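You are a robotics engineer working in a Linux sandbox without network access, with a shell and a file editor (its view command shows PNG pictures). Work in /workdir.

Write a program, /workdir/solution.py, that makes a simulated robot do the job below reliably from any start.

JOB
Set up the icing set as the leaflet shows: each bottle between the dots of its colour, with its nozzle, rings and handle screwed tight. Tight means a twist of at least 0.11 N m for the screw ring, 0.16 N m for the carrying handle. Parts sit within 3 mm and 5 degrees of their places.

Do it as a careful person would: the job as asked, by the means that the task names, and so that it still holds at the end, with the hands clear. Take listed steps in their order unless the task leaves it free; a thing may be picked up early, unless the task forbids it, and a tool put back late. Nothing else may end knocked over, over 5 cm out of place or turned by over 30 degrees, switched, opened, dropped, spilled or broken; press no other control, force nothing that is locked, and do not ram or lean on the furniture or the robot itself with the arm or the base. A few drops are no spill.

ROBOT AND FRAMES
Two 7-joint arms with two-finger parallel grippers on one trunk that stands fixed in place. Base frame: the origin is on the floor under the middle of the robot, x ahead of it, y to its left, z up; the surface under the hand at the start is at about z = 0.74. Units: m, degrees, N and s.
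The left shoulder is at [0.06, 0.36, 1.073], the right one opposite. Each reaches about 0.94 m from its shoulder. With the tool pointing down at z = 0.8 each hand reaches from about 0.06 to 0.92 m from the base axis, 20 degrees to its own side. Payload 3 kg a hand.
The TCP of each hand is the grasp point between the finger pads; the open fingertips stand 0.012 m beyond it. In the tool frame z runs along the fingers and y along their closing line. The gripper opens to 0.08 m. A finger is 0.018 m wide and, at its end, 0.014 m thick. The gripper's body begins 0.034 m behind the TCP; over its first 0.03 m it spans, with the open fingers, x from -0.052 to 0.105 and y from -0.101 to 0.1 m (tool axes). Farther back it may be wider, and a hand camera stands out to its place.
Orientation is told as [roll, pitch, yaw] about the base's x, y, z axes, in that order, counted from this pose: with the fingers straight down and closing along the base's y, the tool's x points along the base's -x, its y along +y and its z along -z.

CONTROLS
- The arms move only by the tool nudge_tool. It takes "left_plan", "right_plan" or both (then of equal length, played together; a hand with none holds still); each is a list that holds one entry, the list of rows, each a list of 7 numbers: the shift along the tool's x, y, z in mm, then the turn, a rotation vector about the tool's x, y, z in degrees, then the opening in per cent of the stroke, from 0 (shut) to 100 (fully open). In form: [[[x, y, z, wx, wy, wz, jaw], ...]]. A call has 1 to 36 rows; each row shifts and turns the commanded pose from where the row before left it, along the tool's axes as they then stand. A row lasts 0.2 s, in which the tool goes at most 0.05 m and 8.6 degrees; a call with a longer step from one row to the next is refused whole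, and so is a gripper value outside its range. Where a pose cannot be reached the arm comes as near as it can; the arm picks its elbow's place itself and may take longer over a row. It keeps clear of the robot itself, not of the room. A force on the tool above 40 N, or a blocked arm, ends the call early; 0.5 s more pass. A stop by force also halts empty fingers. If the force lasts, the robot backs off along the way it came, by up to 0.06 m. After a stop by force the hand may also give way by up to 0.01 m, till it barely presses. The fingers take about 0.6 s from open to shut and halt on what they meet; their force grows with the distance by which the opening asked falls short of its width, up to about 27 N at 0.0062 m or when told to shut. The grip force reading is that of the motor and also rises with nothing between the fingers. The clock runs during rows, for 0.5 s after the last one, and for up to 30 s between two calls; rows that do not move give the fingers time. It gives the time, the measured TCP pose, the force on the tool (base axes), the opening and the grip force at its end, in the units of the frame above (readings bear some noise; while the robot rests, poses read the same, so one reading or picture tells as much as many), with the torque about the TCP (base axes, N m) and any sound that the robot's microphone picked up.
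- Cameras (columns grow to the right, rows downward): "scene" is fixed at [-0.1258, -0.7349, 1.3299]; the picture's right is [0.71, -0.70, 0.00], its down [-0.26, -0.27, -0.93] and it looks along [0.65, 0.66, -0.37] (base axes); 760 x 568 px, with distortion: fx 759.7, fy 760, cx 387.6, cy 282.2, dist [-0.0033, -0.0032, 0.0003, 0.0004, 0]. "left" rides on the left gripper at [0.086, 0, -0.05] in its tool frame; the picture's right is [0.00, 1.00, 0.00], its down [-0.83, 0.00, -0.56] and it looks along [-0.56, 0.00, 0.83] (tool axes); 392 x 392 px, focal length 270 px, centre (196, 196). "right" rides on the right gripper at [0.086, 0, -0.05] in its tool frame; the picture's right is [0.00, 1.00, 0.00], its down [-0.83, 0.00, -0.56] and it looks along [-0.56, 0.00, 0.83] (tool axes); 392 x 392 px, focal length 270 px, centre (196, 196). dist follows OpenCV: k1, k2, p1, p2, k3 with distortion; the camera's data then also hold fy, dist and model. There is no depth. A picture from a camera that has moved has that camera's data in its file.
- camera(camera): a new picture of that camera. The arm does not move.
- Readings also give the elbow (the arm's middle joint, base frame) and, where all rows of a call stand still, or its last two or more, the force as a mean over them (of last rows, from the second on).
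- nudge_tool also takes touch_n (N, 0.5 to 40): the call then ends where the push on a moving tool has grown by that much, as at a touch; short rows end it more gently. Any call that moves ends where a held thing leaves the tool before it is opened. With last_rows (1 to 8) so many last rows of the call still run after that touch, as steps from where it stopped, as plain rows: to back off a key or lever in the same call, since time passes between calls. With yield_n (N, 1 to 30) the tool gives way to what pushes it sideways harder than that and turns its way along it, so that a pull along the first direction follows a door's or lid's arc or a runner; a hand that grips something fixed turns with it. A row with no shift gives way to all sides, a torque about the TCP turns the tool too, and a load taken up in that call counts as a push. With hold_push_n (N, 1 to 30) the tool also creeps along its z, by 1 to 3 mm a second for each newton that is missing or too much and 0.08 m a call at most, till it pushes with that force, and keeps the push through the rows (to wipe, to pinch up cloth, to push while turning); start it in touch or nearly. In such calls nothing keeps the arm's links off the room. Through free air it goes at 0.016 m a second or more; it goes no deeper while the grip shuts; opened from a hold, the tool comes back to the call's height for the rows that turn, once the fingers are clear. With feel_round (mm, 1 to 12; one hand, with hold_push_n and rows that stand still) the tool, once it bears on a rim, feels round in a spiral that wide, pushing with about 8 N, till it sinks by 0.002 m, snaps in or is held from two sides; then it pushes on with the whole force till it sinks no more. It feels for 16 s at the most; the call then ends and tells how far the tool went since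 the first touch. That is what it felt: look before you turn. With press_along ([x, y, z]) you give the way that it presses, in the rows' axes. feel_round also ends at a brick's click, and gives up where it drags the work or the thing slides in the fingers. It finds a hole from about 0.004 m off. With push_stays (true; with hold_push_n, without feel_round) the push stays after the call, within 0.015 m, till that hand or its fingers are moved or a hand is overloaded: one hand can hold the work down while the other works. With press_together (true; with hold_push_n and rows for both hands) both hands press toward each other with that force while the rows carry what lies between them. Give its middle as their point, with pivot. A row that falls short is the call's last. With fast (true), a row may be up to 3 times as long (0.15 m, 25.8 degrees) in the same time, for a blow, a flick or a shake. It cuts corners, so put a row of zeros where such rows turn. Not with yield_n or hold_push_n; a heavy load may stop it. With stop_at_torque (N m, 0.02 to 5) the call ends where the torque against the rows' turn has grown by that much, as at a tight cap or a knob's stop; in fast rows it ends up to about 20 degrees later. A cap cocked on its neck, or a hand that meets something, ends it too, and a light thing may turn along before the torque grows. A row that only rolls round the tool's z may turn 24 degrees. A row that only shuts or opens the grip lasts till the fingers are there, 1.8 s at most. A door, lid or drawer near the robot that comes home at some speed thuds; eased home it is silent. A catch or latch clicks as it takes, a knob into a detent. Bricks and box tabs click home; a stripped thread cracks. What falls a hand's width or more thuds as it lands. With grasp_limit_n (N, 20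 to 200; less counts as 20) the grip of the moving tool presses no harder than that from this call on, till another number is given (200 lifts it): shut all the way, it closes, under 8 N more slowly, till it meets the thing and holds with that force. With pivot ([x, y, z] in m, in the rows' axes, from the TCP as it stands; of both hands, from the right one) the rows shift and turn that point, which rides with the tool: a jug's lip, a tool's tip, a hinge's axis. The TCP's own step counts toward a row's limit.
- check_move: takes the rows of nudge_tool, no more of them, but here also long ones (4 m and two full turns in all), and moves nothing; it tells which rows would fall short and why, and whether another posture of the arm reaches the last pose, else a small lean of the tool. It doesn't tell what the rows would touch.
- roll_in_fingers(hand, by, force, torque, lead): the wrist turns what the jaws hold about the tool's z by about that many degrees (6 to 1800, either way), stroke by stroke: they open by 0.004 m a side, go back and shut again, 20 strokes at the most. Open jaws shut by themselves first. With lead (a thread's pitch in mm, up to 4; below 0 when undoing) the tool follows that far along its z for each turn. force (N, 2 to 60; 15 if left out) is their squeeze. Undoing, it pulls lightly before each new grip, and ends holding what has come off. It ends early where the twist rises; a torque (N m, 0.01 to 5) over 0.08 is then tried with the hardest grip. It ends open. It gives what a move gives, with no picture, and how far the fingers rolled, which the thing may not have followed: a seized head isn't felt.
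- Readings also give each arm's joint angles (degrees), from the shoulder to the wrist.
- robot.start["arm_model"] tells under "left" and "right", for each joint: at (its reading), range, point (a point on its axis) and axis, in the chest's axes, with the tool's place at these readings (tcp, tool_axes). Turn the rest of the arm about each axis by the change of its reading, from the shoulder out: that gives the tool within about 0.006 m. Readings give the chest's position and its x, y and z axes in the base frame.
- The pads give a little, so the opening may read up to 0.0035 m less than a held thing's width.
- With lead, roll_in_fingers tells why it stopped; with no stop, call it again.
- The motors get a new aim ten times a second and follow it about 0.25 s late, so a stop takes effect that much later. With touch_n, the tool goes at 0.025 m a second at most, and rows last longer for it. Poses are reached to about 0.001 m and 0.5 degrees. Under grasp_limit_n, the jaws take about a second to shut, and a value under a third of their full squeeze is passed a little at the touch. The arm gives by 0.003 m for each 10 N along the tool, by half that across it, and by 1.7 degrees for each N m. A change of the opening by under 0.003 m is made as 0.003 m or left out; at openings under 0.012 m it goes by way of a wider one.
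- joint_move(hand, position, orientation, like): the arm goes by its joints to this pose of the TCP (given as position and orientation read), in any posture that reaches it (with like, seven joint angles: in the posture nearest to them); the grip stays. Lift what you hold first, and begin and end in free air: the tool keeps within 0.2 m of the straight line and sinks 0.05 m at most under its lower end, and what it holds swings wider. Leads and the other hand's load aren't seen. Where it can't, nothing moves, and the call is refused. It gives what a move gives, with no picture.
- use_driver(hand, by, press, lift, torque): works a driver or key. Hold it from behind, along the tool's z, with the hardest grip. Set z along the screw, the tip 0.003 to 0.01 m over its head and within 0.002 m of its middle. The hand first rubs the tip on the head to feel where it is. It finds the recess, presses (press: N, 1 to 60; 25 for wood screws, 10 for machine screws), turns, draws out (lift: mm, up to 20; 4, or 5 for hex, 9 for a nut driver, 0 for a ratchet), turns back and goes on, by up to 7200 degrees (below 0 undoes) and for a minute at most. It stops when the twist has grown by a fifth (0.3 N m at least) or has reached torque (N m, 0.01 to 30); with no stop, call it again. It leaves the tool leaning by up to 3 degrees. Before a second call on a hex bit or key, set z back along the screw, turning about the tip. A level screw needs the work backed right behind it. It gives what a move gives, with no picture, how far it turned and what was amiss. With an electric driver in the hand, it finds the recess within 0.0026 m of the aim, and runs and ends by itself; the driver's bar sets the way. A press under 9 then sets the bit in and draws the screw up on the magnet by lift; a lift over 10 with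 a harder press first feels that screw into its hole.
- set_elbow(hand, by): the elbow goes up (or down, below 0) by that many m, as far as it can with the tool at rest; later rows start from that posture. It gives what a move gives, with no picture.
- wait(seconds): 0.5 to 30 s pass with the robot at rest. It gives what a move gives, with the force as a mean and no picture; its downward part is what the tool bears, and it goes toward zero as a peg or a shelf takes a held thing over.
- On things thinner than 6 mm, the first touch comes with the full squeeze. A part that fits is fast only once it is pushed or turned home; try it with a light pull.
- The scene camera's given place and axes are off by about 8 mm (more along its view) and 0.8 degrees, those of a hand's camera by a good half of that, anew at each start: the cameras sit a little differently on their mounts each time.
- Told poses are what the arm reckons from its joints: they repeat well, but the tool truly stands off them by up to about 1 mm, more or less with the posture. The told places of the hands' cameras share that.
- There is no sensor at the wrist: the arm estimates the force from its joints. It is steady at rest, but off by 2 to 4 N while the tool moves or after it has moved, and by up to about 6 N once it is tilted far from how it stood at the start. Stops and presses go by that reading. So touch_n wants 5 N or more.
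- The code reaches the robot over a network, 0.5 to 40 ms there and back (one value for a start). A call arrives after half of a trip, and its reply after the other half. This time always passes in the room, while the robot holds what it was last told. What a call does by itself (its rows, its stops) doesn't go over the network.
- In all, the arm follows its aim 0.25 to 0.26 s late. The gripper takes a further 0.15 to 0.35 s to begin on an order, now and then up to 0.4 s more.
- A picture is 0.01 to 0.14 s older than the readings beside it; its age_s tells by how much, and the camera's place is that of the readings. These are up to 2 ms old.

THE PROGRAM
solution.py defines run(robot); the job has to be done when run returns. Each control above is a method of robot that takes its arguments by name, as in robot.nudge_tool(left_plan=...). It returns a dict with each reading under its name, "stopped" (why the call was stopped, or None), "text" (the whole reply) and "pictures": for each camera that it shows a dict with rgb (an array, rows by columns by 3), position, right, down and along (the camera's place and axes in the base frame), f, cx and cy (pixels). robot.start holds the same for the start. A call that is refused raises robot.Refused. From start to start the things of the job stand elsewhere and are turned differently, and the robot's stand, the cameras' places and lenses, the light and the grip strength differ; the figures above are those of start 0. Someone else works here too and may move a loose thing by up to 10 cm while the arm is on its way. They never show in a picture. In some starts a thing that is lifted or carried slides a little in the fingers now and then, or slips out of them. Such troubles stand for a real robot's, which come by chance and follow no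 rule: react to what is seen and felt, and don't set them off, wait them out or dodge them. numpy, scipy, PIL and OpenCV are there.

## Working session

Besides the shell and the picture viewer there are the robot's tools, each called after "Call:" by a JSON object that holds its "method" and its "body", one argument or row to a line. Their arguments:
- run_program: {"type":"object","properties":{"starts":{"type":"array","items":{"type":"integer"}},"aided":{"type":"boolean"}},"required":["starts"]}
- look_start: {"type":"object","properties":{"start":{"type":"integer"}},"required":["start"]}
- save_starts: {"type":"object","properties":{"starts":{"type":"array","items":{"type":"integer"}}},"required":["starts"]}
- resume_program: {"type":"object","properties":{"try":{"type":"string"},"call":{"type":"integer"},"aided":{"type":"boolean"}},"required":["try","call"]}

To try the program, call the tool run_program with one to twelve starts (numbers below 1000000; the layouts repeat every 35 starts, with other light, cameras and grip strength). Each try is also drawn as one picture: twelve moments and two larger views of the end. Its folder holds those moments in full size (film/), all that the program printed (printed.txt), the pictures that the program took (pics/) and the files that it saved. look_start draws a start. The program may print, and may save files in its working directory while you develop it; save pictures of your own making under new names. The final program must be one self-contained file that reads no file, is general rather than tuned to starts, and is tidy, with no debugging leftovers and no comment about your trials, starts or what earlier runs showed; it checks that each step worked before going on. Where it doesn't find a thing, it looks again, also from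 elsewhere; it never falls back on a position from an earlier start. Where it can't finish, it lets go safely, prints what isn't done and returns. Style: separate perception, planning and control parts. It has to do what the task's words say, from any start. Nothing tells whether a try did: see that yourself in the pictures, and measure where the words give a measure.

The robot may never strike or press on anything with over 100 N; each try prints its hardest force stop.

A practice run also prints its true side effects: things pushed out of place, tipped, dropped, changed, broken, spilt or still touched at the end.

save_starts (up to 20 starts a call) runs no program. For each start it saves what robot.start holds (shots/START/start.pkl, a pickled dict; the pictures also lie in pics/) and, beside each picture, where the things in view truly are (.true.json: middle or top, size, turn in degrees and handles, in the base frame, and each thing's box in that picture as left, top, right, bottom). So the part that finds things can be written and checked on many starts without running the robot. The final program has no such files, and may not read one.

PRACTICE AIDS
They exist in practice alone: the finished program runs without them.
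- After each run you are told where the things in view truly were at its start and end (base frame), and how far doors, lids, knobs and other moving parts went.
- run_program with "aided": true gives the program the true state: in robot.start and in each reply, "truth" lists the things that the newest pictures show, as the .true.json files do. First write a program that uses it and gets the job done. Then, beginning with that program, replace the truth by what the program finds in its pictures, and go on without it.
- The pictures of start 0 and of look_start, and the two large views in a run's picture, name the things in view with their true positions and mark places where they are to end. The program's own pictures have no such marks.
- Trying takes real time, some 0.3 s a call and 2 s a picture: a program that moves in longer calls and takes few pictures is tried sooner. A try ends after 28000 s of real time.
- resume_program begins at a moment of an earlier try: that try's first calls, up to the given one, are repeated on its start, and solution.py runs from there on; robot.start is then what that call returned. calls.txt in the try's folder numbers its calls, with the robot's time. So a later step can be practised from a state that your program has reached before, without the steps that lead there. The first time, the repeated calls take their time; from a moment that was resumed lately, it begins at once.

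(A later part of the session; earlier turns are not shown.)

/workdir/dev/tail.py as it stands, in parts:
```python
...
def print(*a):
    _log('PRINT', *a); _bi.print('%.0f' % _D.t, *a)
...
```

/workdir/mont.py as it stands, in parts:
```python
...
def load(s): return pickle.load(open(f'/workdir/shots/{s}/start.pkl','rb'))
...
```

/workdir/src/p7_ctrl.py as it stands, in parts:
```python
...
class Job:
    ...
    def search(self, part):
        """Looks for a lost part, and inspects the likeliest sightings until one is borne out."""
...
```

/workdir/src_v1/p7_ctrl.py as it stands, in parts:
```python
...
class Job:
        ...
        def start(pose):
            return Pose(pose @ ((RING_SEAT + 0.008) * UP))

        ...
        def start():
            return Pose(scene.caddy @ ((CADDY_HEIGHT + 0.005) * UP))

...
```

```bash
cd /workdir && sed -n 330,530p src/p6_plan.py
```

```text
            move = self.plan_relay(part) or self.plan_stroke(part)
            for thing, pose in zip(things, poses):
                thing.pose = pose
            return move.cost if move else np.inf

        def distance(other):
            return np.linalg.norm((other.pose @ other.shape.points - part.middle)[:, :2], axis=1).min()

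        near = [other for other in self.scene.others(part)
                if not other.seated and distance(other) < 0.05 + other.shape.height and self.plan_relay(other)]
        if not near or cost_without(near) + 1.5 >= cost:
            return None
        return min(near, key=lambda other: (cost_without([other]), distance(other) - other.shape.height))

    def ways_out(self, part):
        """The level strokes that run a part into nothing, as (way then left to open ground, direction, length)."""
        things = np.vstack([pose @ shape.skin for shape, pose in self.scene.solids(part)])
        things = things[things[:, 2] > (part.pose @ part.shape.points)[:, 2].min() + 0.004]
        grid = table_grid(TABLE, 0.01, x=(0.26, 1.0))[..., :2]
        room, headroom = (KDTree(points[:, :2]).query(grid)[0] for points in (things, things[things[:, 2] > TABLE + 0.06]))
        inside = depth_inside(self.scene.table, grid.reshape(-1, 2)).reshape(room.shape)
        reach = np.min([np.linalg.norm(grid - shoulder(side)[:2], axis=2) for side in SIDES], 0)
        passable = (room > 0.012) & (headroom > 0.035) & (inside > 0.02)
        reached, way = passable & (room > 0.045) & (headroom > 0.125) & (reach < 0.7) & (inside > 0.04), 0 * room
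        for _ in range(50):
            way += 0.01 * ~reached
            reached = ndimage.binary_dilation(reached, mask=passable)

        def gap(shift):
            return block_distance(part.shape.boxes, part.pose.shifted(shift).inverse() @ things)

        least, options = min(gap(0 * UP), 0.002) - 0.001, []
        for direction in (heading(angle) for angle in range(0, 360, 15)):
            for length in itertools.takewhile(lambda length: gap(length * direction) > least, np.arange(1, 16) * 0.01):
                end = (part.middle + length * direction)[:2]
                gain = np.linalg.norm(part.middle[:2] - self.HANDY[:2]) - np.linalg.norm(end - self.HANDY[:2])
                effort = 0.1 * (0.04 * (1 - abs(direction @ part.pose.axis)) + 0.4 * length - gain)
                if length > 0.025:
                    options.append((way.flat[np.linalg.norm(grid - end, axis=2).argmin()] + effort, direction, length))
        return sorted(options, key=lambda o: o[0])

    def contacts(self, part, direction, length):
        """Where the fingertips may come down to move a part some way in a direction, as (cost, manner, point).

        They push from behind; they hook a round part by its far shoulder, as it would roll out from under a press;
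        or they press on its top and draw it. On the rack, which would slide along, they only push.
        """
        skin = part.pose @ part.shape.skin
        floor = self.scene.floor_under(part.pose @ part.shape.middle)
        rolls, on_rack = part.kind.name != "bottle" and abs(part.pose.axis[2]) < 0.5, floor == RACK_HEIGHT
        sideways = np.cross(UP, direction)
        behind, aside = (part.middle - skin) @ direction, (part.middle - skin) @ sideways
        top = vec(*part.middle[:2], skin[np.hypot(behind, aside) < 0.012, 2].max())
        back = vec(*top[:2], TABLE + floor + 0.003) - (behind.max() + 0.008 + 0.006 * on_rack) * direction
        far_shoulder = top - 0.85 * behind[abs(aside) < 0.012].max() * direction - 0.012 * UP
        options = [] if on_rack else [(rolls * (0.05 + length), "draw", top)]
        for shift in both_ways(0, 0.006, 0.012):
            options.append((0.01 + 2 * abs(shift), "push", back + shift * sideways))
            options += [(0.015 + 2 * abs(shift), "hook", far_shoulder + shift * sideways)] * int(rolls and not on_rack)
        return [(cost + 0.015 * part.misses[manner], manner, point) for cost, manner, point in options]

    def attitudes(self, point):
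        """The hands and tool attitudes with which a point is well within reach, as (side, axes), handiest first."""
        options = []
        for side, lean, toward, yaw in itertools.product(SIDES, range(0, 49, 12), *[range(0, 360, 30)] * 2):
            tool = Pose(point, turn(heading(toward), lean) @ turn(UP, yaw) @ TOOL_DOWN)
            if lean or not toward:
                options.append((0.03 * lean + max(strain(side, tool), strain(side, tool.backed(self.HOVER))), side, tool.R))
        return [(side, R) for cost, side, R in sorted(options, key=lambda o: o[0]) if cost < 4.5]

    def plan_stroke(self, part):
        """A stroke of the shut fingertips that brings a part that can't be grasped into the open."""
        tips, attitudes = box((-0.009, 0.009), (-0.012, 0.012), (0.011,)), self.attitudes(part.middle + 0.02 * UP)
        with_part, without_part = ({side: Obstacles(self.scene, side, without) for side in SIDES}
                                   for without in (None, part))

        def clear(side, tool, obstacles):
            return obstacles[side].clearance(tool, 0, retreat=self.HOVER) > 0.003 and strain(side, tool) < np.inf

        @cache
        def stances(manner, point, direction):
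            options = []
            for side, R in attitudes:
                corners = tips @ R.T
                edge = np.average(corners, 0, np.exp(corners @ (vec(*direction) / 0.004 - UP / 0.002)))
                tool = Pose(point - vec(*edge[:2], corners[:, 2].min()), R)
                if len(options) < 20 and clear(side, tool, with_part if manner == "push" else without_part):
                    options.append((side, tool))
            return options

        strokes = [(way + cost, manner, point, direction, length) for way, direction, length in self.ways_out(part)
                   for cost, manner, point in self.contacts(part, direction, length)]
        for cost, manner, point, direction, length in sorted(strokes, key=lambda s: s[0]):
            travel = (length + 0.008 * (manner == "push")) * direction
            for side, tool in stances(manner, tuple(point), tuple(direction * (manner != "draw"))):
                path = [tool.shifted(share * travel) for share in (1, 0.8, 0.6, 0.4, 0.2)]
                if all(clear(side, pose, without_part) for pose in path + [tool.shifted(0.02 * UP)]):
                    return Stroke(self.STROKE_COST + 30 * max(cost, 0), side, manner, tool, path[0],
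                                  part.pose.shifted(length * direction))
        return None

    def close_viewpoints(self, side, part):
        """Two tool poses from which the hand's camera sees a part closely, unhidden and from different sides."""
        skin, centre, options = part.pose @ part.shape.skin[::7], part.pose @ part.shape.middle, []
        for swing, elevation in itertools.product(range(-100, 81, 30), (55, 72)):
            tool = self.viewpoint(side, centre, 0.17 + part.shape.radius, swing, elevation)
            if tool:
                eye = tool @ CAMERA_PLACE
                hidden = np.any([shape.hides(pose.inverse() @ eye, pose.inverse() @ skin)
                                 for shape, pose in self.scene.solids(part)], 0).mean()
                options.append((3 * hidden + 3 * np.linalg.norm(eye - centre) + abs(swing) / 500, eye - centre, tool))
        pairs = [(a[0] + b[0] + ramp(angle_between(a[1], b[1]), 50, 10), [a[2], b[2]])
                 for a, b in itertools.combinations(options, 2)]
        return min(pairs, key=lambda pair: pair[0], default=(0, []))[1]

    def viewpoint(self, side, target, distance, swing=0, elevation=65):
        """A tool pose from which the hand's camera looks at a point, as near to the wish as is possible."""
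        obstacles = Obstacles(self.scene, side)
        outward = bearing(target - shoulder(side))
        for easing in np.linspace(0, 1, 6):
            for farther in (0, 0.05, 0.1):
                direction = outward + SIDES[side] * swing * (1 - 0.5 * easing)
                steepness = elevation + (40 - elevation) * easing
                R = turn(UP, direction) @ turn((0, 1, 0), steepness + CAMERA_PITCH - 90) @ TOOL_DOWN
                along = R @ vec(-np.sin(np.radians(CAMERA_PITCH)), 0, np.cos(np.radians(CAMERA_PITCH)))
                tool = Pose(target - along * (distance + farther) - R @ CAMERA_PLACE, R)
                if strain(side, tool) < 2 and obstacles.clearance(tool, STROKE) > 0.028:
                    return tool
        return None

    def route(self, side, start, end, opening, load, other_hand):
        """A path of poses from start to end that clears everything, going as low as that allows."""
        obstacles = Obstacles(self.scene, side, load and load[0], other_hand)
        at_start, at_end = (min(obstacles.clearance(pose, opening, load) - 0.003, 0.022) for pose in (start, end))
        low, top = sorted((start.p[2], end.p[2]))
        options = [[start, end]]
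        for pull in (0, 0.12):
            for z in np.arange(top if pull else low + 0.02, max(top, 1.06) + 0.021, 0.02):
                lifted = [Pose(vec(*pose.p[:2], max(z, pose.p[2])), pose.R) for pose in (start, end)]
                via = [pose.shifted(vec(-pull, 0, 0)) for pose in lifted] if pull else []
                options.append([start, lifted[0], *via, lifted[1], end])
        best = (-np.inf, None)
        for corners in options:
            legs = [Leg(a, b, side) for a, b in zip(corners, corners[1:])]
            spare = np.inf
            for pose in (leg.at(t) for leg in legs for t in leg.samples()):
                wanted = min([0.022] + [gap + 0.5 * np.linalg.norm((pose.p - ref.p)[:2])
                                        for gap, ref in ((at_start, start), (at_end, end))])
                spare = min(spare, obstacles.clearance(pose, opening, load) - wanted,
                            max(0.714, posture(side, start)[0]) - posture(side, pose)[0])
                if spare <= best[0]:
                    break
            if spare >= 0:
                return legs
            best = max(best, (spare, legs), key=lambda b: b[0])
        return best[1]


class Leg:
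    """A straight stretch of a path.

    Given an arm's side, the tool turns the way round that its wrist allows, and on its way to another lean it bows
    toward the shoulder as far as it must to keep out of the forearm's line.
    """

    def __init__(self, start, end, side=None):
        self.start, self.end, self.bow = start, end, 0 * UP
        self.leans = [turn_between(-UP, pose.axis) for pose in (start, end)]
        self.yaws = [bearing(-(Rotation.from_rotvec(-lean).as_matrix() @ pose.R)[:, 0])
                     for lean, pose in zip(self.leans, (start, end))]
        outward = [bearing(pose.backed(0.2).p - shoulder(side)) - posture(side, pose)[3] if side else 0
                   for pose in (start, end)]
        expected = outward[1] - outward[0]
        self.yaws[1] = self.yaws[0] + expected + wrap(self.yaws[1] - self.yaws[0] - expected)
        if side and angle_between(start.axis, end.axis) > 40:
            across = unit(np.cross(UP, self.at(0.5).backed(0.2).p - shoulder(side)))
            self.bow = min((np.radians(angle) * across for angle in (0, 12, 24, 36)), key=partial(self.toil, side))
        self.length = np.linalg.norm(end.p - start.p)
        self.angle = max(self.at(t).gap(self.at(t + 0.1))[1] for t in (0, 0.45, 0.9)) * 10

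    def toil(self, side, bow):
        strains = [min(strain(side, self.at(t, bow)), 4) for t in np.linspace(0.1, 0.9, 9)]
        return np.mean(strains) + 0.3 * np.linalg.norm(bow)

    def at(self, t, bow=None):
        lean = (1 - t) * self.leans[0] + t * self.leans[1] + np.sin(np.pi * t) * (self.bow if bow is None else bow)
        return Pose((1 - t) * self.start.p + t * self.end.p,
                    Rotation.from_rotvec(lean).as_matrix() @ turn(UP, (1 - t) * self.yaws[0] + t * self.yaws[1]) @ TOOL_DOWN)

    def samples(self):
        return np.linspace(0, 1, int(max(self.length / 0.025, self.angle / 12)) + 2)[1:]

    def rows(self, step, turn_step):
        """Poses one row apart, easing in and out."""
        need = max(self.length / step, self.angle / turn_step)
        if need < 0.3:
            return [self.end] if self.length > 1e-5 or self.angle > 1e-3 else []
        count = np.arange(int(np.ceil(need + 1.4)))
        pace = np.minimum((np.minimum(count, count[::-1]) + 0.5) / 1.3, 1)
        return [self.at(t) for t in np.cumsum(pace) / pace.sum()]
```

```bash
cd /workdir && cat dev/tail.py | head -120; ls shots | head -50 | tr '\n' ' '; ls runs/032_start121 | head -20
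```

```text
# ======================= development harness =======================
import os as _os
import pickle as _pk, time as _time, traceback as _tb, builtins as _bi
_LOG = []
class _D: truth = []; n = 0; calls = 0; t = 0; known = {}
def _log(*a):
    if not _LOG: _LOG.append(open('log.txt', 'w'))
    _LOG[0].write('%6.1f ' % _D.t + ' '.join(str(x) for x in a) + '\n'); _LOG[0].flush()
def print(*a):
    _log('PRINT', *a); _bi.print('%.0f' % _D.t, *a)
_r = lambda x, k=1: np.round(np.asarray(x, float), k).tolist()
def _true(key, m):
    c = [t for t in _D.truth if key in t['name']]
    return min(c, key=lambda t: np.linalg.norm(m - t['centre'])) if c else None
def _cmp(kind, colour, pose):
    key = {'ring': 'screw', 'handle': 'handle', 'rack': 'rack'}.get(kind.name, colour)
    m = pose @ vec(0, 0, {'ring': .007, 'rack': .013}.get(kind.name, kind.shape.height / 2)); t = _true(key, m)
    s = 'at %s tilt %.1f' % (_r(m, 4), angle_between(pose.axis, UP))
    if t: s += ' err %s tilt %d' % (_r((m - t['centre']) * 1e3), t['tilt']) + (' yaw %.1f' % wrap(bearing(pose.R[:, 0]) - t['yaw'], 90) if kind.name == 'bottle' else '')
    return s
class _Robot:
    def __init__(s, r): s._r = r; s.start = r.start; s.Refused = r.Refused; _D.truth = r.start.get('truth') or []; _D.t = r.start.get('time', 0)
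    def __getattr__(s, name):
        def f(**k):
            if _D.t > getattr(_D, 'limit', 1800): raise TimeoutError('dev limit')
            _D.calls += 1; r = getattr(s._r, name)(**k); _D.t = r.get('time', _D.t)
            if r.get('truth'): _D.truth = r['truth']
            if name == 'camera':
                _D.last = (r['pictures'][k['camera']], k['camera']); return r
            h = k.get('hand') or ('left' if 'left_plan' in k else 'right'); o = {a: b for a, b in k.items() if 'plan' not in a and a not in ('hand', 'press_along')}
            if name != 'check_move':
                _log('  #%d' % _D.calls, name[:5], h[0], len(k[h + '_plan'][0]) if h + '_plan' in k else '', o or '', r[h + '_position'], _r(r[h + '_orientation'], 0), 'F', r[h + '_wrist_force'], 'op', r[h + '_opening'], 'j' + ','.join('%.0f' % x for x in r[h + '_joint angles']), 'E%s' % _r(r[h + '_elbow'], 2) if name == 'set_elbow' else '',
                     ('STOP ' + r['stopped'].replace('the force on the tool changed by as much as was asked', 'TOUCH|').split('|')[0][:160]) if r['stopped'] else '', {a: b for a, b in r.items() if not a.startswith(('left', 'right', 'chest', 'stopped')) and a not in ("text", "time", "truth", "pictures", "head pan, tilt")} or '')
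            return r
        return f
_look = Arm.look
def _look2(s):
    v = _look(s); _D.n += 1; v.n = _D.n
    _pk.dump(dict(pic=_D.last[0], tool=(s.pose.p, s.pose.R), opening=s.opening, mount=s.mount, side=s.side, truth=_D.truth, load=s.load and (s.load[0].kind.name, s.load[0].colour, s.load[1].p, s.load[1].R)), open('v%03d.pkl' % _D.n, 'wb'))
    _log('  #%d view %d' % (_D.calls, _D.n), s.side); _watch(); return v
Arm.look = _look2
def _watch():
    for t in _D.truth:
        if 'screw' in t['name']: continue
        k = t['name']; o = _D.known.get(k)
        if o and (np.linalg.norm(np.array(o['centre']) - t['centre']) > .004 or abs(o['tilt'] - t['tilt']) > 4): _log('    TRUE', k, t['centre'], 'yaw', t['yaw'], 'tilt', t['tilt'], 'was', o['centre'])
        _D.known[k] = t
_refit = Scene.measure; _D.quiet = 0
def _refit2(s, part, pose, views, *a, **k):
    f = _refit(s, part, pose, views, *a, **k)
    if not _D.quiet: _log('    refit', part.name, [v.n for v in views], 'sup %.2f seen %.2f' % (f.support, f.seen), 'moved', _r((f.pose.p - pose.p) * 1e3), _cmp(part.kind, part.colour, f.pose))
    return f
Scene.measure = _refit2
_cand = Scene.candidates
def _cand2(s, part, views, near=None):
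    _D.quiet += 1; t0 = _time.time(); F = _cand(s, part, views, near); _D.quiet -= 1
    _log('    find', part.name, [v.n for v in views], '%.1fs' % (_time.time() - t0), *['| %.2f %s' % (f.support, _cmp(part.kind, part.colour, f.pose)) for f in F[:2]]); return F
Scene.candidates = _cand2
_fh = fit_held
def fit_held(part, grip, view):
    f = _fh(part, grip, view); g = view.tool.inverse() @ f.pose
    _log('    held', part.name, view.n, 'sup %.2f' % f.support, 'base moved', _r((g.p - grip.p) * 1e3), 'turn', _r(Rotation.from_matrix(g.R @ grip.R.T).as_rotvec(degrees=True)), _cmp(part.kind, part.colour, f.pose)); return f
_fo = fit_outline
def fit_outline(shape, start, *a, **k):
    f = _fo(shape, start, *a, **k)
    if shape is CADDY: _log('    caddy sup %.2f seen %.2f' % (f.support, f.seen), _r((f.pose.p - start.p) * 1e3), _r(f.pose.p, 4), 'turn %.1f' % f.pose.gap(start)[1])
    return f
_feel = Arm.feel; _fr = Arm.feel_round
def _ins(s, arm, move, locate, *a, **k):
    def loc(v):
        _D.goal = locate(v); return _D.goal
    g = _insert(s, arm, move, loc, *a, **k); _log('    INSERTED', arm.load[0].name, _r((arm.load[0].pose.p - g.p) * 1e3)); return g
_insert = Job.insert; Job.insert = _ins
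def _fr2(s, w):
    _log('    TOUCH', s.load[0].name, _r((s.load[0].pose.p - _D.goal.p) * 1e3)); return _fr(s, w)
Arm.feel_round = _fr2
_cal = calibrate
def calibrate(views, caddy):
    r = _cal(views, caddy); _log('    calibrate', r and (_r(r[0][:3] * 1e3), _r(np.degrees(r[0][3:]), 2), _r(r[1].p, 4)))
    if r: _pk.dump(r[0], open('mount_%s.pkl' % _D.last[1], 'wb'))
    return r
_plan = Planner.plan
def _plan2(s, part, goals, *a, **k):
    t0 = _time.time(); m = _plan(s, part, goals, *a, **k)
    _log('    plan', part.name, '%.1fs' % (_time.time() - t0), m and (m.side, 'cost %.2f' % m.cost, _r(m.grasp.key, 4), _r(m.take.p, 3), _r(posture(m.side, m.take), 2), _r(m.place.p, 3), _r(posture(m.side, m.place), 2))); return m
Planner.plan = _plan2
_ph = Planner.plan_handover
def _ph2(s, part, start):
    t0 = _time.time(); m = _ph(s, part, start)
    _log('    handover', part.name, '%.1fs' % (_time.time() - t0), m and (m.side, 'cost %.2f' % m.cost, _r(m.grasp.key, 4), _r(m.goal.p, 3), _r(m.goal.axis, 2), _r(posture(m.side, m.place), 2), _r(posture(m.onward.side, m.onward.take), 2))); return m
Planner.plan_handover = _ph2
for _n in ('seat_bottle', 'seat_nozzle', 'screw_ring', 'screw_handle', 'survey', 'relay', 'search', 'search_caddy', 'put_aside', 'inspect', 'tighten', 'insert', 'set_down', 'take', 'hand_over', 'resume_thread', 'drag', 'make_room', 'take_off', 'let_go'):
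    def _w(f, n):
        def g(s, *a, **k):
            _log('==' if n[:2] in ('se', 'sc', 'su') else '--', n, *[getattr(x, 'name', x) for x in a if isinstance(x, (str, Part))]); return f(s, *a, **k)
        return g
    setattr(Job, _n, _w(getattr(Job, _n), _n))
def _dump(s, why):
    sc = s.scene; _D.dumps = getattr(_D, 'dumps', 0) + 1
    f = lambda p: p and (p.p, p.R)
    _pk.dump(dict(caddy=f(sc.caddy), leaflet=f(sc.leaflet), table=sc.table, parts=[(f(p.pose), p.seated) for p in [sc.rack] + sc.parts]), open('scene%02d.pkl' % _D.dumps, 'wb')); _log('    DUMP', _D.dumps, why)
def _w2(f, n):
    def g(s, *a, **k):
        _dump(s, n); return f(s, *a, **k)
    return g
Job.relay = _w2(Job.relay, 'relay'); Job.search = _w2(Job.search, 'search'); Job.drag = _w2(Job.drag, 'drag'); Job.inspect = _w2(Job.inspect, 'inspect')
_unf = Arm.unfold
def _unf2(s):
    d = wrap(s.wrist - posture(s.side, s.pose)[3])
    if abs(d) > 50: _log('    WRIST off', s.side, '%.0f' % d)
    return _unf(s)
Arm.unfold = _unf2
_run = run
def run(robot):
    t0 = _time.time()
    try: _run(_Robot(robot))
    except Exception: _log(_tb.format_exc()); _bi.print(_tb.format_exc()[-700:])
    _bi.print('sim %.0f real %.0f calls %d views %d' % (_D.t, _time.time() - t0, _D.calls, _D.n))
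0 1 10 11 12 13 14 15 16 17 18 19 2 20 21 22 23 24 25 26 27 28 29 3 30 31 32 33 34 4 5 6 7 8 9 calls.txt
film
film.png
log.txt
mount_left.pkl
mount_right.pkl
pics
printed.txt
scene01.pkl
scene02.pkl
scene03.pkl
scene04.pkl
scene05.pkl
scene06.pkl
scene07.pkl
scene08.pkl
scene09.pkl
scene10.pkl
scene11.pkl
scene12.pkl
```

```bash
cd /workdir && cat > dev/fk.py <<'E'
import pickle, numpy as np
from scipy.spatial.transform import Rotation as Rt
S=pickle.load(open('/workdir/shots/0/start.pkl','rb'))
M=S['arm_model']
def joints(side):
    m=M[side]
    return m
def fk(side,q):
    m=M[side]; J=m['joints'] if 'joints' in m else m
    pts=[np.array(j['point'],float) for j in J]; ax=[np.array(j['axis'],float) for j in J]; tcp=np.array(m['tcp'],float)
    for i,j in enumerate(J):
        R=Rt.from_rotvec(ax[i]/np.linalg.norm(ax[i])*np.radians(q[i]-j['at'])).as_matrix(); p=pts[i].copy()
        for k in range(i+1,7): pts[k]=p+R@(pts[k]-p); ax[k]=R@ax[k]
        tcp=p+R@(tcp-p)
    c=np.array([0,0,1.073])
    return [p+c for p in pts],tcp+c
if __name__=='__main__':
    print(M['left'])
    for q in ([42,-48,-38,159,-30,66,38],[62,-53,-49,145,-35,83,35],[76,-55,-56,140,-38,87,44],[70,26,-31,115,18,43,71],[-6,-48,-14,158,-11,70,-11],[7,-52,-25,157,-20,73,-2],[102,-33,-95,102,-29,96,14]):
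        p,t=fk('left',q); print(q,'elbow',p[3].round(3),'wrist',p[5].round(3),'tcp',t.round(3))
E
python dev/fk.py; python - <<'E'
import pickle,numpy as np,glob
for f in ['/workdir/runs/032_start121/scene01.pkl']+glob.glob('/workdir/runs/016_start33/scene01.pkl'):
    d=pickle.load(open(f,'rb')); print(f, np.round(d['table'],3))
E
```

```text
{'at': [-0.67, -7.5, 0.05, 125.96, 0.0, 61.53, -0.63], 'range': [[-164.0, 164.0], [-99.0, 99.0], [-164.0, 164.0], [6.0, 174.0], [-164.0, 164.0], [-33.0, 179.0], [-209.0, 119.0]], 'point': [[0.06, 0.36, 0.0], [0.06, 0.36, 0.0], [0.0188, 0.3595, 0.3133], [0.1005, 0.3604, 0.3241], [0.4774, 0.3645, 0.2136], [0.4774, 0.3645, 0.2136], [0.5654, 0.3655, 0.1066]], 'axis': [[0.0, 0.0, -1.0], [-0.0117, 0.9999, 0.0], [0.1305, 0.0015, -0.9914], [-0.0109, 0.9999, 0.0001], [-0.8791, -0.0096, 0.4766], [-0.0109, 0.9999, 0.0001], [0.0, -0.0001, 1.0]], 'slides': [False, False, False, False, False, False, False], 'tcp': [0.5654, 0.3655, 0.0066], 'tool_axes': [[-1.0, 0.0001, 0.0], [0.0001, 1.0, 0.0001], [0.0, 0.0001, -1.0]]}
/workdir/runs/032_start121/scene01.pkl [[ 1.046 -0.14 ]
 [ 1.034  0.622]
 [ 1.016  0.64 ]
 [ 0.374  0.64 ]
 [ 0.362  0.628]
 [ 0.356  0.622]
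 [ 0.284  0.418]
 [ 0.278  0.112]
 [ 0.284 -0.266]
 [ 0.35  -0.524]
 [ 0.362 -0.536]
 [ 0.368 -0.542]
 [ 0.38  -0.548]
 [ 0.998 -0.554]
 [ 1.004 -0.554]
 [ 1.016 -0.542]
 [ 1.022 -0.536]]
/workdir/runs/016_start33/scene01.pkl [[ 1.028  0.676]
 [ 1.016  0.688]
 [ 1.01   0.694]
 [ 0.356  0.694]
 [ 0.35   0.688]
 [ 0.338  0.676]
 [ 0.224  0.292]
 [ 0.224  0.178]
 [ 0.23  -0.164]
 [ 0.344 -0.482]
 [ 0.35  -0.488]
 [ 0.362 -0.5  ]
 [ 0.764 -0.5  ]
 [ 0.992 -0.482]
 [ 0.998 -0.476]
 [ 1.01  -0.464]
 [ 1.028 -0.23 ]]Traceback (most recent call last):
  File "/workdir/dev/fk.py", line 20, in <module>
    p,t=fk('left',q); print(q,'elbow',p[3].round(3),'wrist',p[5].round(3),'tcp',t.round(3))
        ~~^^^^^^^^^^
  File "/workdir/dev/fk.py", line 10, in fk
    pts=[np.array(j['point'],float) for j in J]; ax=[np.array(j['axis'],float) for j in J]; tcp=np.array(m['tcp'],float)
                  ~^^^^^^^^^
TypeError: string indices must be integers, not 'str'
```

View /workdir/runs/032_start121/film.png

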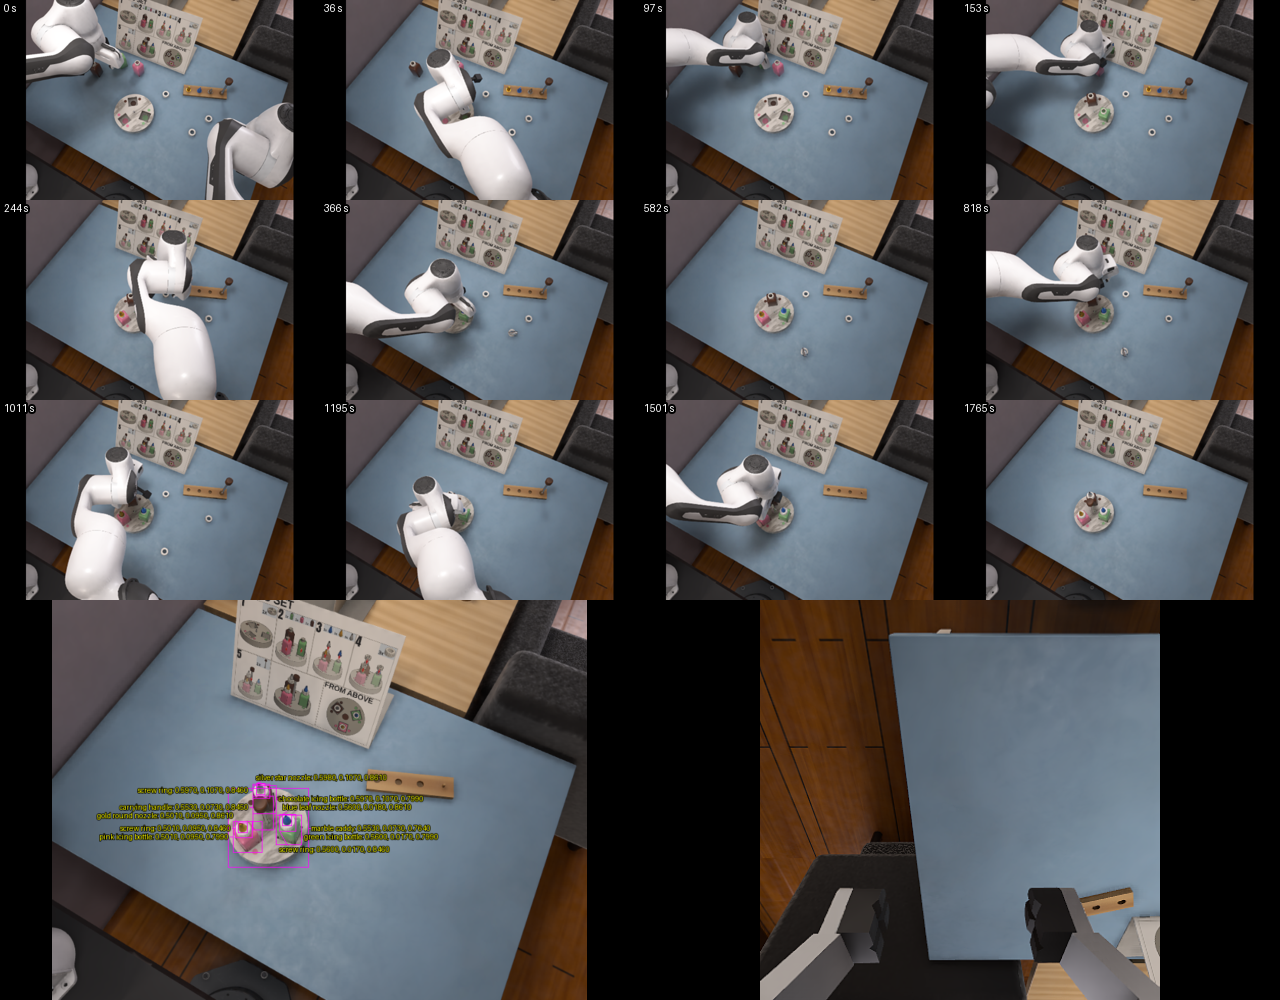

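```bash
cd /workdir && cat > dev/fk.py <<'E'
import pickle, numpy as np
from scipy.spatial.transform import Rotation as Rt
S=pickle.load(open('/workdir/shots/0/start.pkl','rb'))
M=S['arm_model']
def fk(side,q):
    m=M[side]
    pts=[np.array(j,float) for j in m['point']]; ax=[np.array(j,float) for j in m['axis']]; tcp=np.array(m['tcp'],float)
    for i in range(7):
        R=Rt.from_rotvec(ax[i]/np.linalg.norm(ax[i])*np.radians(q[i]-m['at'][i])).as_matrix(); p=pts[i].copy()
        for k in range(i+1,7): pts[k]=p+R@(pts[k]-p); ax[k]=R@ax[k]
        tcp=p+R@(tcp-p)
    c=np.array([0,0,1.073])
    return [p+c for p in pts],tcp+c
if __name__=='__main__':
    for q in ([42,-48,-38,159,-30,66,38],[62,-53,-49,145,-35,83,35],[76,-55,-56,140,-38,87,44],[70,26,-31,115,18,43,71],[-6,-48,-14,158,-11,70,-11],[7,-52,-25,157,-20,73,-2],[102,-33,-95,102,-29,96,14]):
        p,t=fk('left',q); print(q,'elbow',p[3].round(3),'wrist',p[5].round(3),'tcp',t.round(3))
E
python dev/fk.py
cat > dev/t_elb.py <<'E'
import re,glob,sys,numpy as np
from fk import fk
rows=[]
for f in sorted(glob.glob('/workdir/runs/0%s*_start*/log.txt'%sys.argv[1])):
    best={'l':(0,),'r':(0,)}
    for l in open(f):
        m=re.search(r'#\d+ \w+ ([lr]) .* j([-0-9,]+) ',l)
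        if not m: continue
        q=[float(x) for x in m[2].split(',')]
        if len(q)!=7: continue
        side='left' if m[1]=='l' else 'right'
        p,t=fk(side,q); y=abs(p[3][1])
        if y>best[m[1]][0]: best[m[1]]=(y,l[:6],q,t.round(2).tolist())
    rows.append((best['l'][0],f.split('/')[-2],best))
for y,n,b in sorted(rows,reverse=True)[:12]: print(n,'L %.3f'%y,b['l'][1:],'R %.3f'%b['r'][0])
print(np.percentile([r[0] for r in rows],[0,25,50,75,100]).round(3),len(rows))
E
cd dev; python t_elb.py 2; python t_elb.py 3
```

```text
[42, -48, -38, 159, -30, 66, 38] elbow [-0.048  0.526  1.333] wrist [0.306 0.385 1.238] tcp [0.382 0.344 1.031]
[62, -53, -49, 145, -35, 83, 35] elbow [0.012 0.583 1.306] wrist [0.357 0.396 1.296] tcp [0.411 0.346 1.084]
[76, -55, -56, 140, -38, 87, 44] elbow [0.07  0.602 1.292] wrist [0.391 0.376 1.296] tcp [0.428 0.315 1.082]
[70, 26, -31, 115, 18, 43, 71] elbow [0.169 0.185 1.326] wrist [0.442 0.011 1.103] tcp [ 0.524 -0.03   0.898]
[-6, -48, -14, 158, -11, 70, -11] elbow [-0.122  0.361  1.344] wrist [0.255 0.454 1.285] tcp [0.339 0.471 1.077]
[7, -52, -25, 157, -20, 73, -2] elbow [-0.137  0.419  1.326] wrist [0.251 0.468 1.29 ] tcp [0.34  0.471 1.083]
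[102, -33, -95, 102, -29, 96, 14] elbow [0.177 0.517 1.334] wrist [0.566 0.464 1.316] tcp [0.578 0.443 1.093]
023_start86 L 0.540 ('  71.2', [29.0, -84.0, -26.0, 171.0, -29.0, 97.0, -34.0], [0.24, 0.39, 1.05]) R 0.387
029_start110 L 0.536 (' 530.9', [-48.0, 71.0, 71.0, 136.0, 58.0, 25.0, -91.0], [0.45, -0.0, 0.88]) R 0.413
020_start1 L 0.530 (' 442.9', [29.0, -63.0, -41.0, 155.0, -36.0, 83.0, 13.0], [0.34, 0.47, 1.08]) R 0.500
024_start102 L 0.525 ('1607.5', [-78.0, 35.0, 86.0, 102.0, -30.0, 97.0, 16.0], [0.58, 0.44, 1.09]) R 0.519
022_start79 L 0.518 (' 980.5', [54.0, -40.0, -41.0, 164.0, -32.0, 54.0, -3.0], [0.37, 0.27, 0.97]) R 0.435
024_start90 L 0.504 ('1209.8', [24.0, -60.0, -38.0, 156.0, -33.0, 79.0, 9.0], [0.34, 0.47, 1.08]) R 0.578
025_start101 L 0.494 ('1064.4', [22.0, -59.0, -36.0, 156.0, -31.0, 78.0, 8.0], [0.34, 0.47, 1.08]) R 0.492
022_start78 L 0.492 (' 776.4', [-41.0, 28.0, 11.0, 123.0, -33.0, 34.0, 87.0], [0.54, 0.65, 0.81]) R 0.361
024_start101 L 0.489 (' 802.5', [21.0, -58.0, -36.0, 157.0, -31.0, 78.0, 7.0], [0.34, 0.47, 1.07]) R 0.563
024_start94 L 0.483 (' 478.2', [56.0, -33.0, -36.0, 163.0, -26.0, 48.0, -6.0], [0.37, 0.23, 0.96]) R 0.502
026_start96 L 0.458 (' 518.9', [15.0, -55.0, -31.0, 157.0, -26.0, 75.0, 3.0], [0.34, 0.47, 1.08]) R 0.356
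024_start96 L 0.456 (' 777.3', [-30.0, 36.0, 23.0, 128.0, 64.0, 97.0, 66.0], [0.47, 0.2, 0.91]) R 0.552
[0.    0.404 0.425 0.451 0.54 ] 54
031_start114 L 0.554 (' 389.9', [33.0, -67.0, -44.0, 155.0, -39.0, 86.0, 16.0], [0.34, 0.47, 1.08]) R 0.524
032_start121 L 0.526 (' 383.1', [42.0, -48.0, -38.0, 159.0, -30.0, 66.0, 38.0], [0.38, 0.34, 1.03]) R 0.500
031_start115 L 0.484 (' 391.4', [20.0, -58.0, -35.0, 156.0, -30.0, 78.0, 6.0], [0.34, 0.47, 1.08]) R 0.495
031_start113 L 0.478 ('1452.6', [19.0, -57.0, -34.0, 157.0, -29.0, 77.0, 5.0], [0.34, 0.47, 1.08]) R 0.498
031_start116 L 0.446 ('1111.7', [-51.0, 28.0, 70.0, 131.0, -39.0, 45.0, -194.0], [0.55, 0.19, 0.91]) R 0.402
032_start120 L 0.434 (' 104.3', [-23.0, 38.0, 20.0, 107.0, -19.0, 38.0, -36.0], [0.69, 0.4, 0.82]) R 0.429
031_start117 L 0.433 (' 788.2', [10.0, -53.0, -27.0, 157.0, -23.0, 74.0, -0.0], [0.34, 0.47, 1.08]) R 0.437
031_start106 L 0.411 (' 644.7', [-40.0, 19.0, 49.0, 140.0, -28.0, 31.0, -208.0], [0.53, 0.26, 0.85]) R 0.428
032_start115 L 0.407 (' 173.4', [-23.0, 38.0, 40.0, 98.0, -0.0, 38.0, -62.0], [0.76, 0.18, 0.95]) R 0.361
032_start113 L 0.397 (' 837.8', [-28.0, 32.0, 56.0, 119.0, -36.0, 48.0, -200.0], [0.58, 0.11, 0.9]) R 0.536
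032_start118 L 0.384 (' 112.2', [-11.0, 27.0, 12.0, 126.0, -13.0, 28.0, -72.0], [0.61, 0.34, 0.81]) R 0.599
032_start119 L 0.373 ('   4.5', [0.0, 7.0, -9.0, 104.0, -2.0, 88.0, -8.0], [0.58, 0.45, 1.09]) R 0.392
[0.351 0.397 0.433 0.478 0.554] 13
```

```bash
cd /workdir/dev && cat > t_elb2.py <<'E'
import re,glob,sys,pickle,numpy as np
from fk import fk
walls={}
for f in glob.glob('/workdir/runs/0[123]*_start*/scene01.pkl'):
    d=pickle.load(open(f,'rb')); n=int(f.split('/')[-2].split('start')[1])%35
    if d.get('table') is not None: walls.setdefault(n,[]).append(round(float(d['table'][:,1].max()),3))
print(sorted((min(v),k) for k,v in walls.items()))
rows=[]
for f in sorted(glob.glob('/workdir/runs/0[23]*_start*/log.txt')):
    last=None
    for l in open(f):
        m=re.search(r'#\d+ (\w+) l (\d*).* j([-0-9,]+) ',l)
        if not m: continue
        q=[float(x) for x in m[3].split(',')]
        if len(q)!=7: continue
        p,t=fk('left',q)
        if last is not None and m[1]=='nudge': rows.append((p[3][1],last[1],last[0],q,int(m[2]),f.split('/')[-2],l[:6],t.round(2).tolist()))
        last=(q,p[3][1])
print(len(rows))
for r in sorted(rows,key=lambda r:-r[0])[:45]:
    if r[0]-r[1]>0.015: print('%.3f from %.3f'%r[:2],[int(x) for x in r[2][:4]],'->',[int(x) for x in r[3][:4]],*r[4:])
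long=[r for r in rows if r[4]>4]
print('long',len(long),[(a,sum(abs(r[2][2])>a for r in long)) for a in (10,15,20,25,30)])
E
python t_elb2.py
```

```text
[(0.64, 2), (0.64, 16), (0.64, 28), (0.688, 4), (0.688, 5), (0.688, 9), (0.688, 10), (0.688, 13), (0.688, 18), (0.688, 29), (0.688, 30), (0.688, 31), (0.688, 33), (0.694, 6), (0.694, 7), (0.694, 8), (0.694, 14), (0.694, 15), (0.694, 20), (0.742, 3), (0.742, 22), (0.742, 23), (0.742, 27), (0.742, 32), (0.784, 1), (0.784, 21), (0.784, 25), (0.79, 0), (0.79, 11), (0.79, 12), (0.79, 17), (0.79, 19), (0.79, 24), (0.79, 26), (0.79, 34)]
8984
0.554 from 0.188 [62, 32, -39, 98] -> [33, -67, -44, 155] 15 031_start114  389.9 [0.34, 0.47, 1.08]
0.540 from 0.485 [23, -81, -6, 174] -> [29, -84, -26, 171] 7 023_start86   71.2 [0.24, 0.39, 1.05]
0.536 from 0.471 [-34, 82, 74, 127] -> [-48, 71, 71, 136] 4 029_start110  530.9 [0.45, -0.0, 0.88]
0.530 from 0.423 [85, -19, -54, 154] -> [29, -63, -41, 155] 10 020_start1  442.9 [0.34, 0.47, 1.08]
0.526 from 0.185 [70, 26, -31, 115] -> [42, -48, -38, 159] 16 032_start121  383.1 [0.38, 0.34, 1.03]
0.525 from 0.323 [-70, 4, 115, 128] -> [-78, 35, 86, 102] 14 024_start102 1607.5 [0.58, 0.44, 1.09]
0.524 from 0.191 [61, 31, -36, 110] -> [38, -49, -41, 157] 15 032_start121  503.9 [0.39, 0.39, 1.04]
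0.524 from 0.411 [80, -17, -49, 154] -> [28, -62, -40, 156] 10 020_start1  304.9 [0.34, 0.47, 1.08]
0.520 from 0.183 [97, 22, -46, 133] -> [73, -37, -50, 160] 7 024_start102  601.5 [0.37, 0.2, 0.97]
0.518 from 0.249 [84, 10, -40, 145] -> [54, -40, -41, 164] 7 022_start79  980.5 [0.37, 0.27, 0.97]
0.504 from 0.402 [74, -16, -42, 155] -> [24, -60, -38, 156] 10 020_start1  402.8 [0.34, 0.47, 1.08]
0.504 from 0.257 [73, 7, -19, 146] -> [24, -60, -38, 156] 15 024_start90 1209.8 [0.34, 0.47, 1.08]
0.502 from 0.434 [11, -78, -13, 172] -> [32, -62, -12, 170] 9 023_start86   81.6 [0.31, 0.33, 1.05]
0.494 from 0.235 [82, 14, -44, 120] -> [60, -34, -40, 152] 8 024_start102 1337.4 [0.4, 0.23, 1.02]
0.494 from 0.454 [59, -25, -41, 156] -> [22, -59, -36, 156] 8 025_start101 1064.4 [0.34, 0.47, 1.08]
0.489 from 0.230 [50, 29, -37, 101] -> [21, -58, -36, 157] 14 024_start101  802.5 [0.34, 0.47, 1.07]
0.485 from 0.442 [19, -79, 10, 173] -> [23, -81, -6, 174] 6 023_start86   69.2 [0.22, 0.32, 1.05]
0.484 from 0.209 [42, 39, -21, 81] -> [20, -58, -35, 156] 16 031_start115  391.4 [0.34, 0.47, 1.08]
0.484 from 0.452 [-42, 16, 16, 124] -> [-40, 26, 11, 124] 4 022_start78  773.5 [0.54, 0.64, 0.82]
0.483 from 0.237 [78, 12, -31, 140] -> [56, -33, -36, 163] 7 024_start94  478.2 [0.37, 0.23, 0.96]
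0.481 from 0.211 [43, 38, -24, 93] -> [20, -57, -34, 156] 15 032_start121  833.6 [0.34, 0.47, 1.08]
0.478 from 0.288 [50, 2, 0, 146] -> [19, -57, -34, 157] 14 031_start113 1452.6 [0.34, 0.47, 1.08]
0.474 from 0.382 [64, -13, -32, 155] -> [18, -57, -34, 157] 10 020_start1  356.3 [0.34, 0.47, 1.08]
0.473 from 0.277 [52, 6, -8, 150] -> [18, -56, -34, 157] 14 022_start79  458.3 [0.34, 0.47, 1.07]
0.471 from 0.324 [-5, 34, 43, 110] -> [-34, 83, 74, 127] 14 029_start110  517.0 [0.44, -0.1, 0.87]
0.468 from 0.248 [41, 23, -16, 84] -> [17, -56, -33, 157] 14 031_start115 1041.7 [0.34, 0.47, 1.08]
0.467 from 0.433 [-37, 12, 12, 130] -> [-37, 23, 11, 130] 4 022_start78  675.4 [0.54, 0.59, 0.82]
0.462 from 0.282 [54, 5, -11, 152] -> [16, -55, -32, 157] 13 022_start79  564.7 [0.34, 0.47, 1.08]
0.459 from 0.378 [60, -13, -27, 155] -> [15, -55, -32, 157] 10 020_start1  261.8 [0.34, 0.47, 1.08]
0.458 from 0.212 [36, 47, -17, 83] -> [15, -55, -31, 157] 17 026_start96  518.9 [0.34, 0.47, 1.08]
0.458 from 0.214 [36, 46, -17, 84] -> [15, -55, -31, 157] 17 026_start96  682.4 [0.34, 0.47, 1.08]
long 5479 [(10, 3454), (15, 2377), (20, 1479), (25, 900), (30, 485)]
```

```bash
cd /workdir/dev && cat > t_elb3.py <<'E'
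import re,glob,sys,pickle,numpy as np
from fk import fk
for f in sorted(glob.glob('/workdir/runs/029_start*/log.txt')):
    last={}; n={'l':0,'r':0}; tot=0; hi={'l':0,'r':0}
    for l in open(f):
        m=re.search(r'#\d+ (\w+) ([lr]) (\d*).* j([-0-9,]+) ',l)
        if not m: continue
        q=[float(x) for x in m[4].split(',')]
        if len(q)!=7: continue
        s=m[2]; p,t=fk('left' if s=='l' else 'right',q); y=abs(p[3][1]); tot+=1
        if s in last and m[1]=='nudge':
            q0,y0,t0=last[s]
            if abs(q0[0]-q0[2])>45 and np.linalg.norm(t-t0)>max((0.5-y0)/1.5,0.07): n[s]+=1
            if y0>0.43 and np.linalg.norm(t-t0)>0.1: hi[s]+=1
        last[s]=(q,y,t)
    print(f.split('/')[-2],tot,n,hi)
E
python t_elb3.py; cat ed.py; grep -n "wall" ../src/*.py; sed -n 1,60p ../src/p0_head.py
```

```text
029_start103 170 {'l': 2, 'r': 1} {'l': 0, 'r': 0}
029_start104 144 {'l': 0, 'r': 0} {'l': 0, 'r': 0}
029_start105 174 {'l': 0, 'r': 2} {'l': 0, 'r': 1}
029_start106 128 {'l': 6, 'r': 0} {'l': 0, 'r': 0}
029_start107 172 {'l': 0, 'r': 0} {'l': 0, 'r': 0}
029_start108 176 {'l': 3, 'r': 2} {'l': 0, 'r': 0}
029_start109 187 {'l': 1, 'r': 2} {'l': 0, 'r': 0}
029_start110 224 {'l': 5, 'r': 4} {'l': 0, 'r': 0}
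029_start111 199 {'l': 2, 'r': 0} {'l': 0, 'r': 0}
029_start112 152 {'l': 0, 'r': 1} {'l': 0, 'r': 0}
def sub(f,a,b,n=1):
    f='/workdir/'+f; s=open(f).read(); assert s.count(a)>=1,(f,a); assert n==0 or s.count(a)==n,(f,a,s.count(a)); open(f,'w').write(s.replace(a,b))
def between(f,a,b,new):
    f='/workdir/'+f; s=open(f).read(); assert s.count(a)==1,(f,a,s.count(a)); i=s.index(a); j=s.index(b,i+1); open(f,'w').write(s[:i]+new+s[j:])
../src/p6_plan.py:71:    A wall stands along the table's left edge. The other hand is taken to be parked unless its pose is given.
"""Sets up the icing set: bottles into the caddy, nozzles into the bottles, rings and handle screwed tight.

The file has three parts. Perception finds the things in the hand cameras' pictures, planning chooses hands,
grasps and paths, and control moves the arms and checks every step. Units are metres and degrees.
"""
import itertools
from collections import Counter
from contextlib import suppress
from functools import cache, partial

import cv2
import numpy as np
from scipy import ndimage
from scipy.optimize import least_squares
from scipy.spatial import ConvexHull, KDTree
from scipy.spatial.transform import Rotation

# The set, as its leaflet shows it. COLOURS runs anticlockwise round the caddy.
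COLOURS = ("pink", "green", "chocolate")
NOZZLE_FOR = {"pink": "gold", "green": "blue", "chocolate": "silver"}
TABLE = 0.740
CADDY_RADIUS, CADDY_HEIGHT = 0.095, 0.035
POCKET_CIRCLE, POCKET_FLOOR, POCKET_HALF = 0.055, 0.010, 0.023
DOT_RADIUS, DOT_CIRCLE, DOT_SPREAD, DOT_HEIGHT = 0.007, 0.072, 29.0, 0.0355
RACK_HEIGHT, RACK_HOLES, RACK_PEG, SPIGOT = 0.014, (-0.085, -0.030, 0.025), 0.083, 0.007
LEAFLET_WIDTH = 0.42
NECK_TOP, RING_START, RING_SEAT, HANDLE_START = 0.098, 0.0955, 0.089, 0.005

# The robot.
SIDES = {"left": 1, "right": -1}
OTHER = {"left": "right", "right": "left"}
STROKE = 0.08
PAD_CORNER = np.array([0.009, 0.0093, 0.009])
CAMERA_PLACE, CAMERA_PITCH = np.array([0.086, 0.0, -0.05]), 34.0
TOOL_DOWN = np.diag([-1.0, 1.0, -1.0])
UP = np.array([0.0, 0.0, 1.0])


# ----------------------------------------------------------------------------------------------------------------
# Geometry
# ----------------------------------------------------------------------------------------------------------------

def vec(*values):
    return np.array(values, float)


def unit(v):
    return v / max(np.linalg.norm(v), 1e-12)


def turn(axis, degrees):
    return Rotation.from_rotvec(unit(np.asarray(axis, float)) * np.radians(degrees)).as_matrix()


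def turn_between(a, b):
    """The rotation vector of the shortest turn from one direction to another."""
    return unit(np.cross(a, b)) * np.radians(angle_between(a, b))


def aligning(a, b):
```

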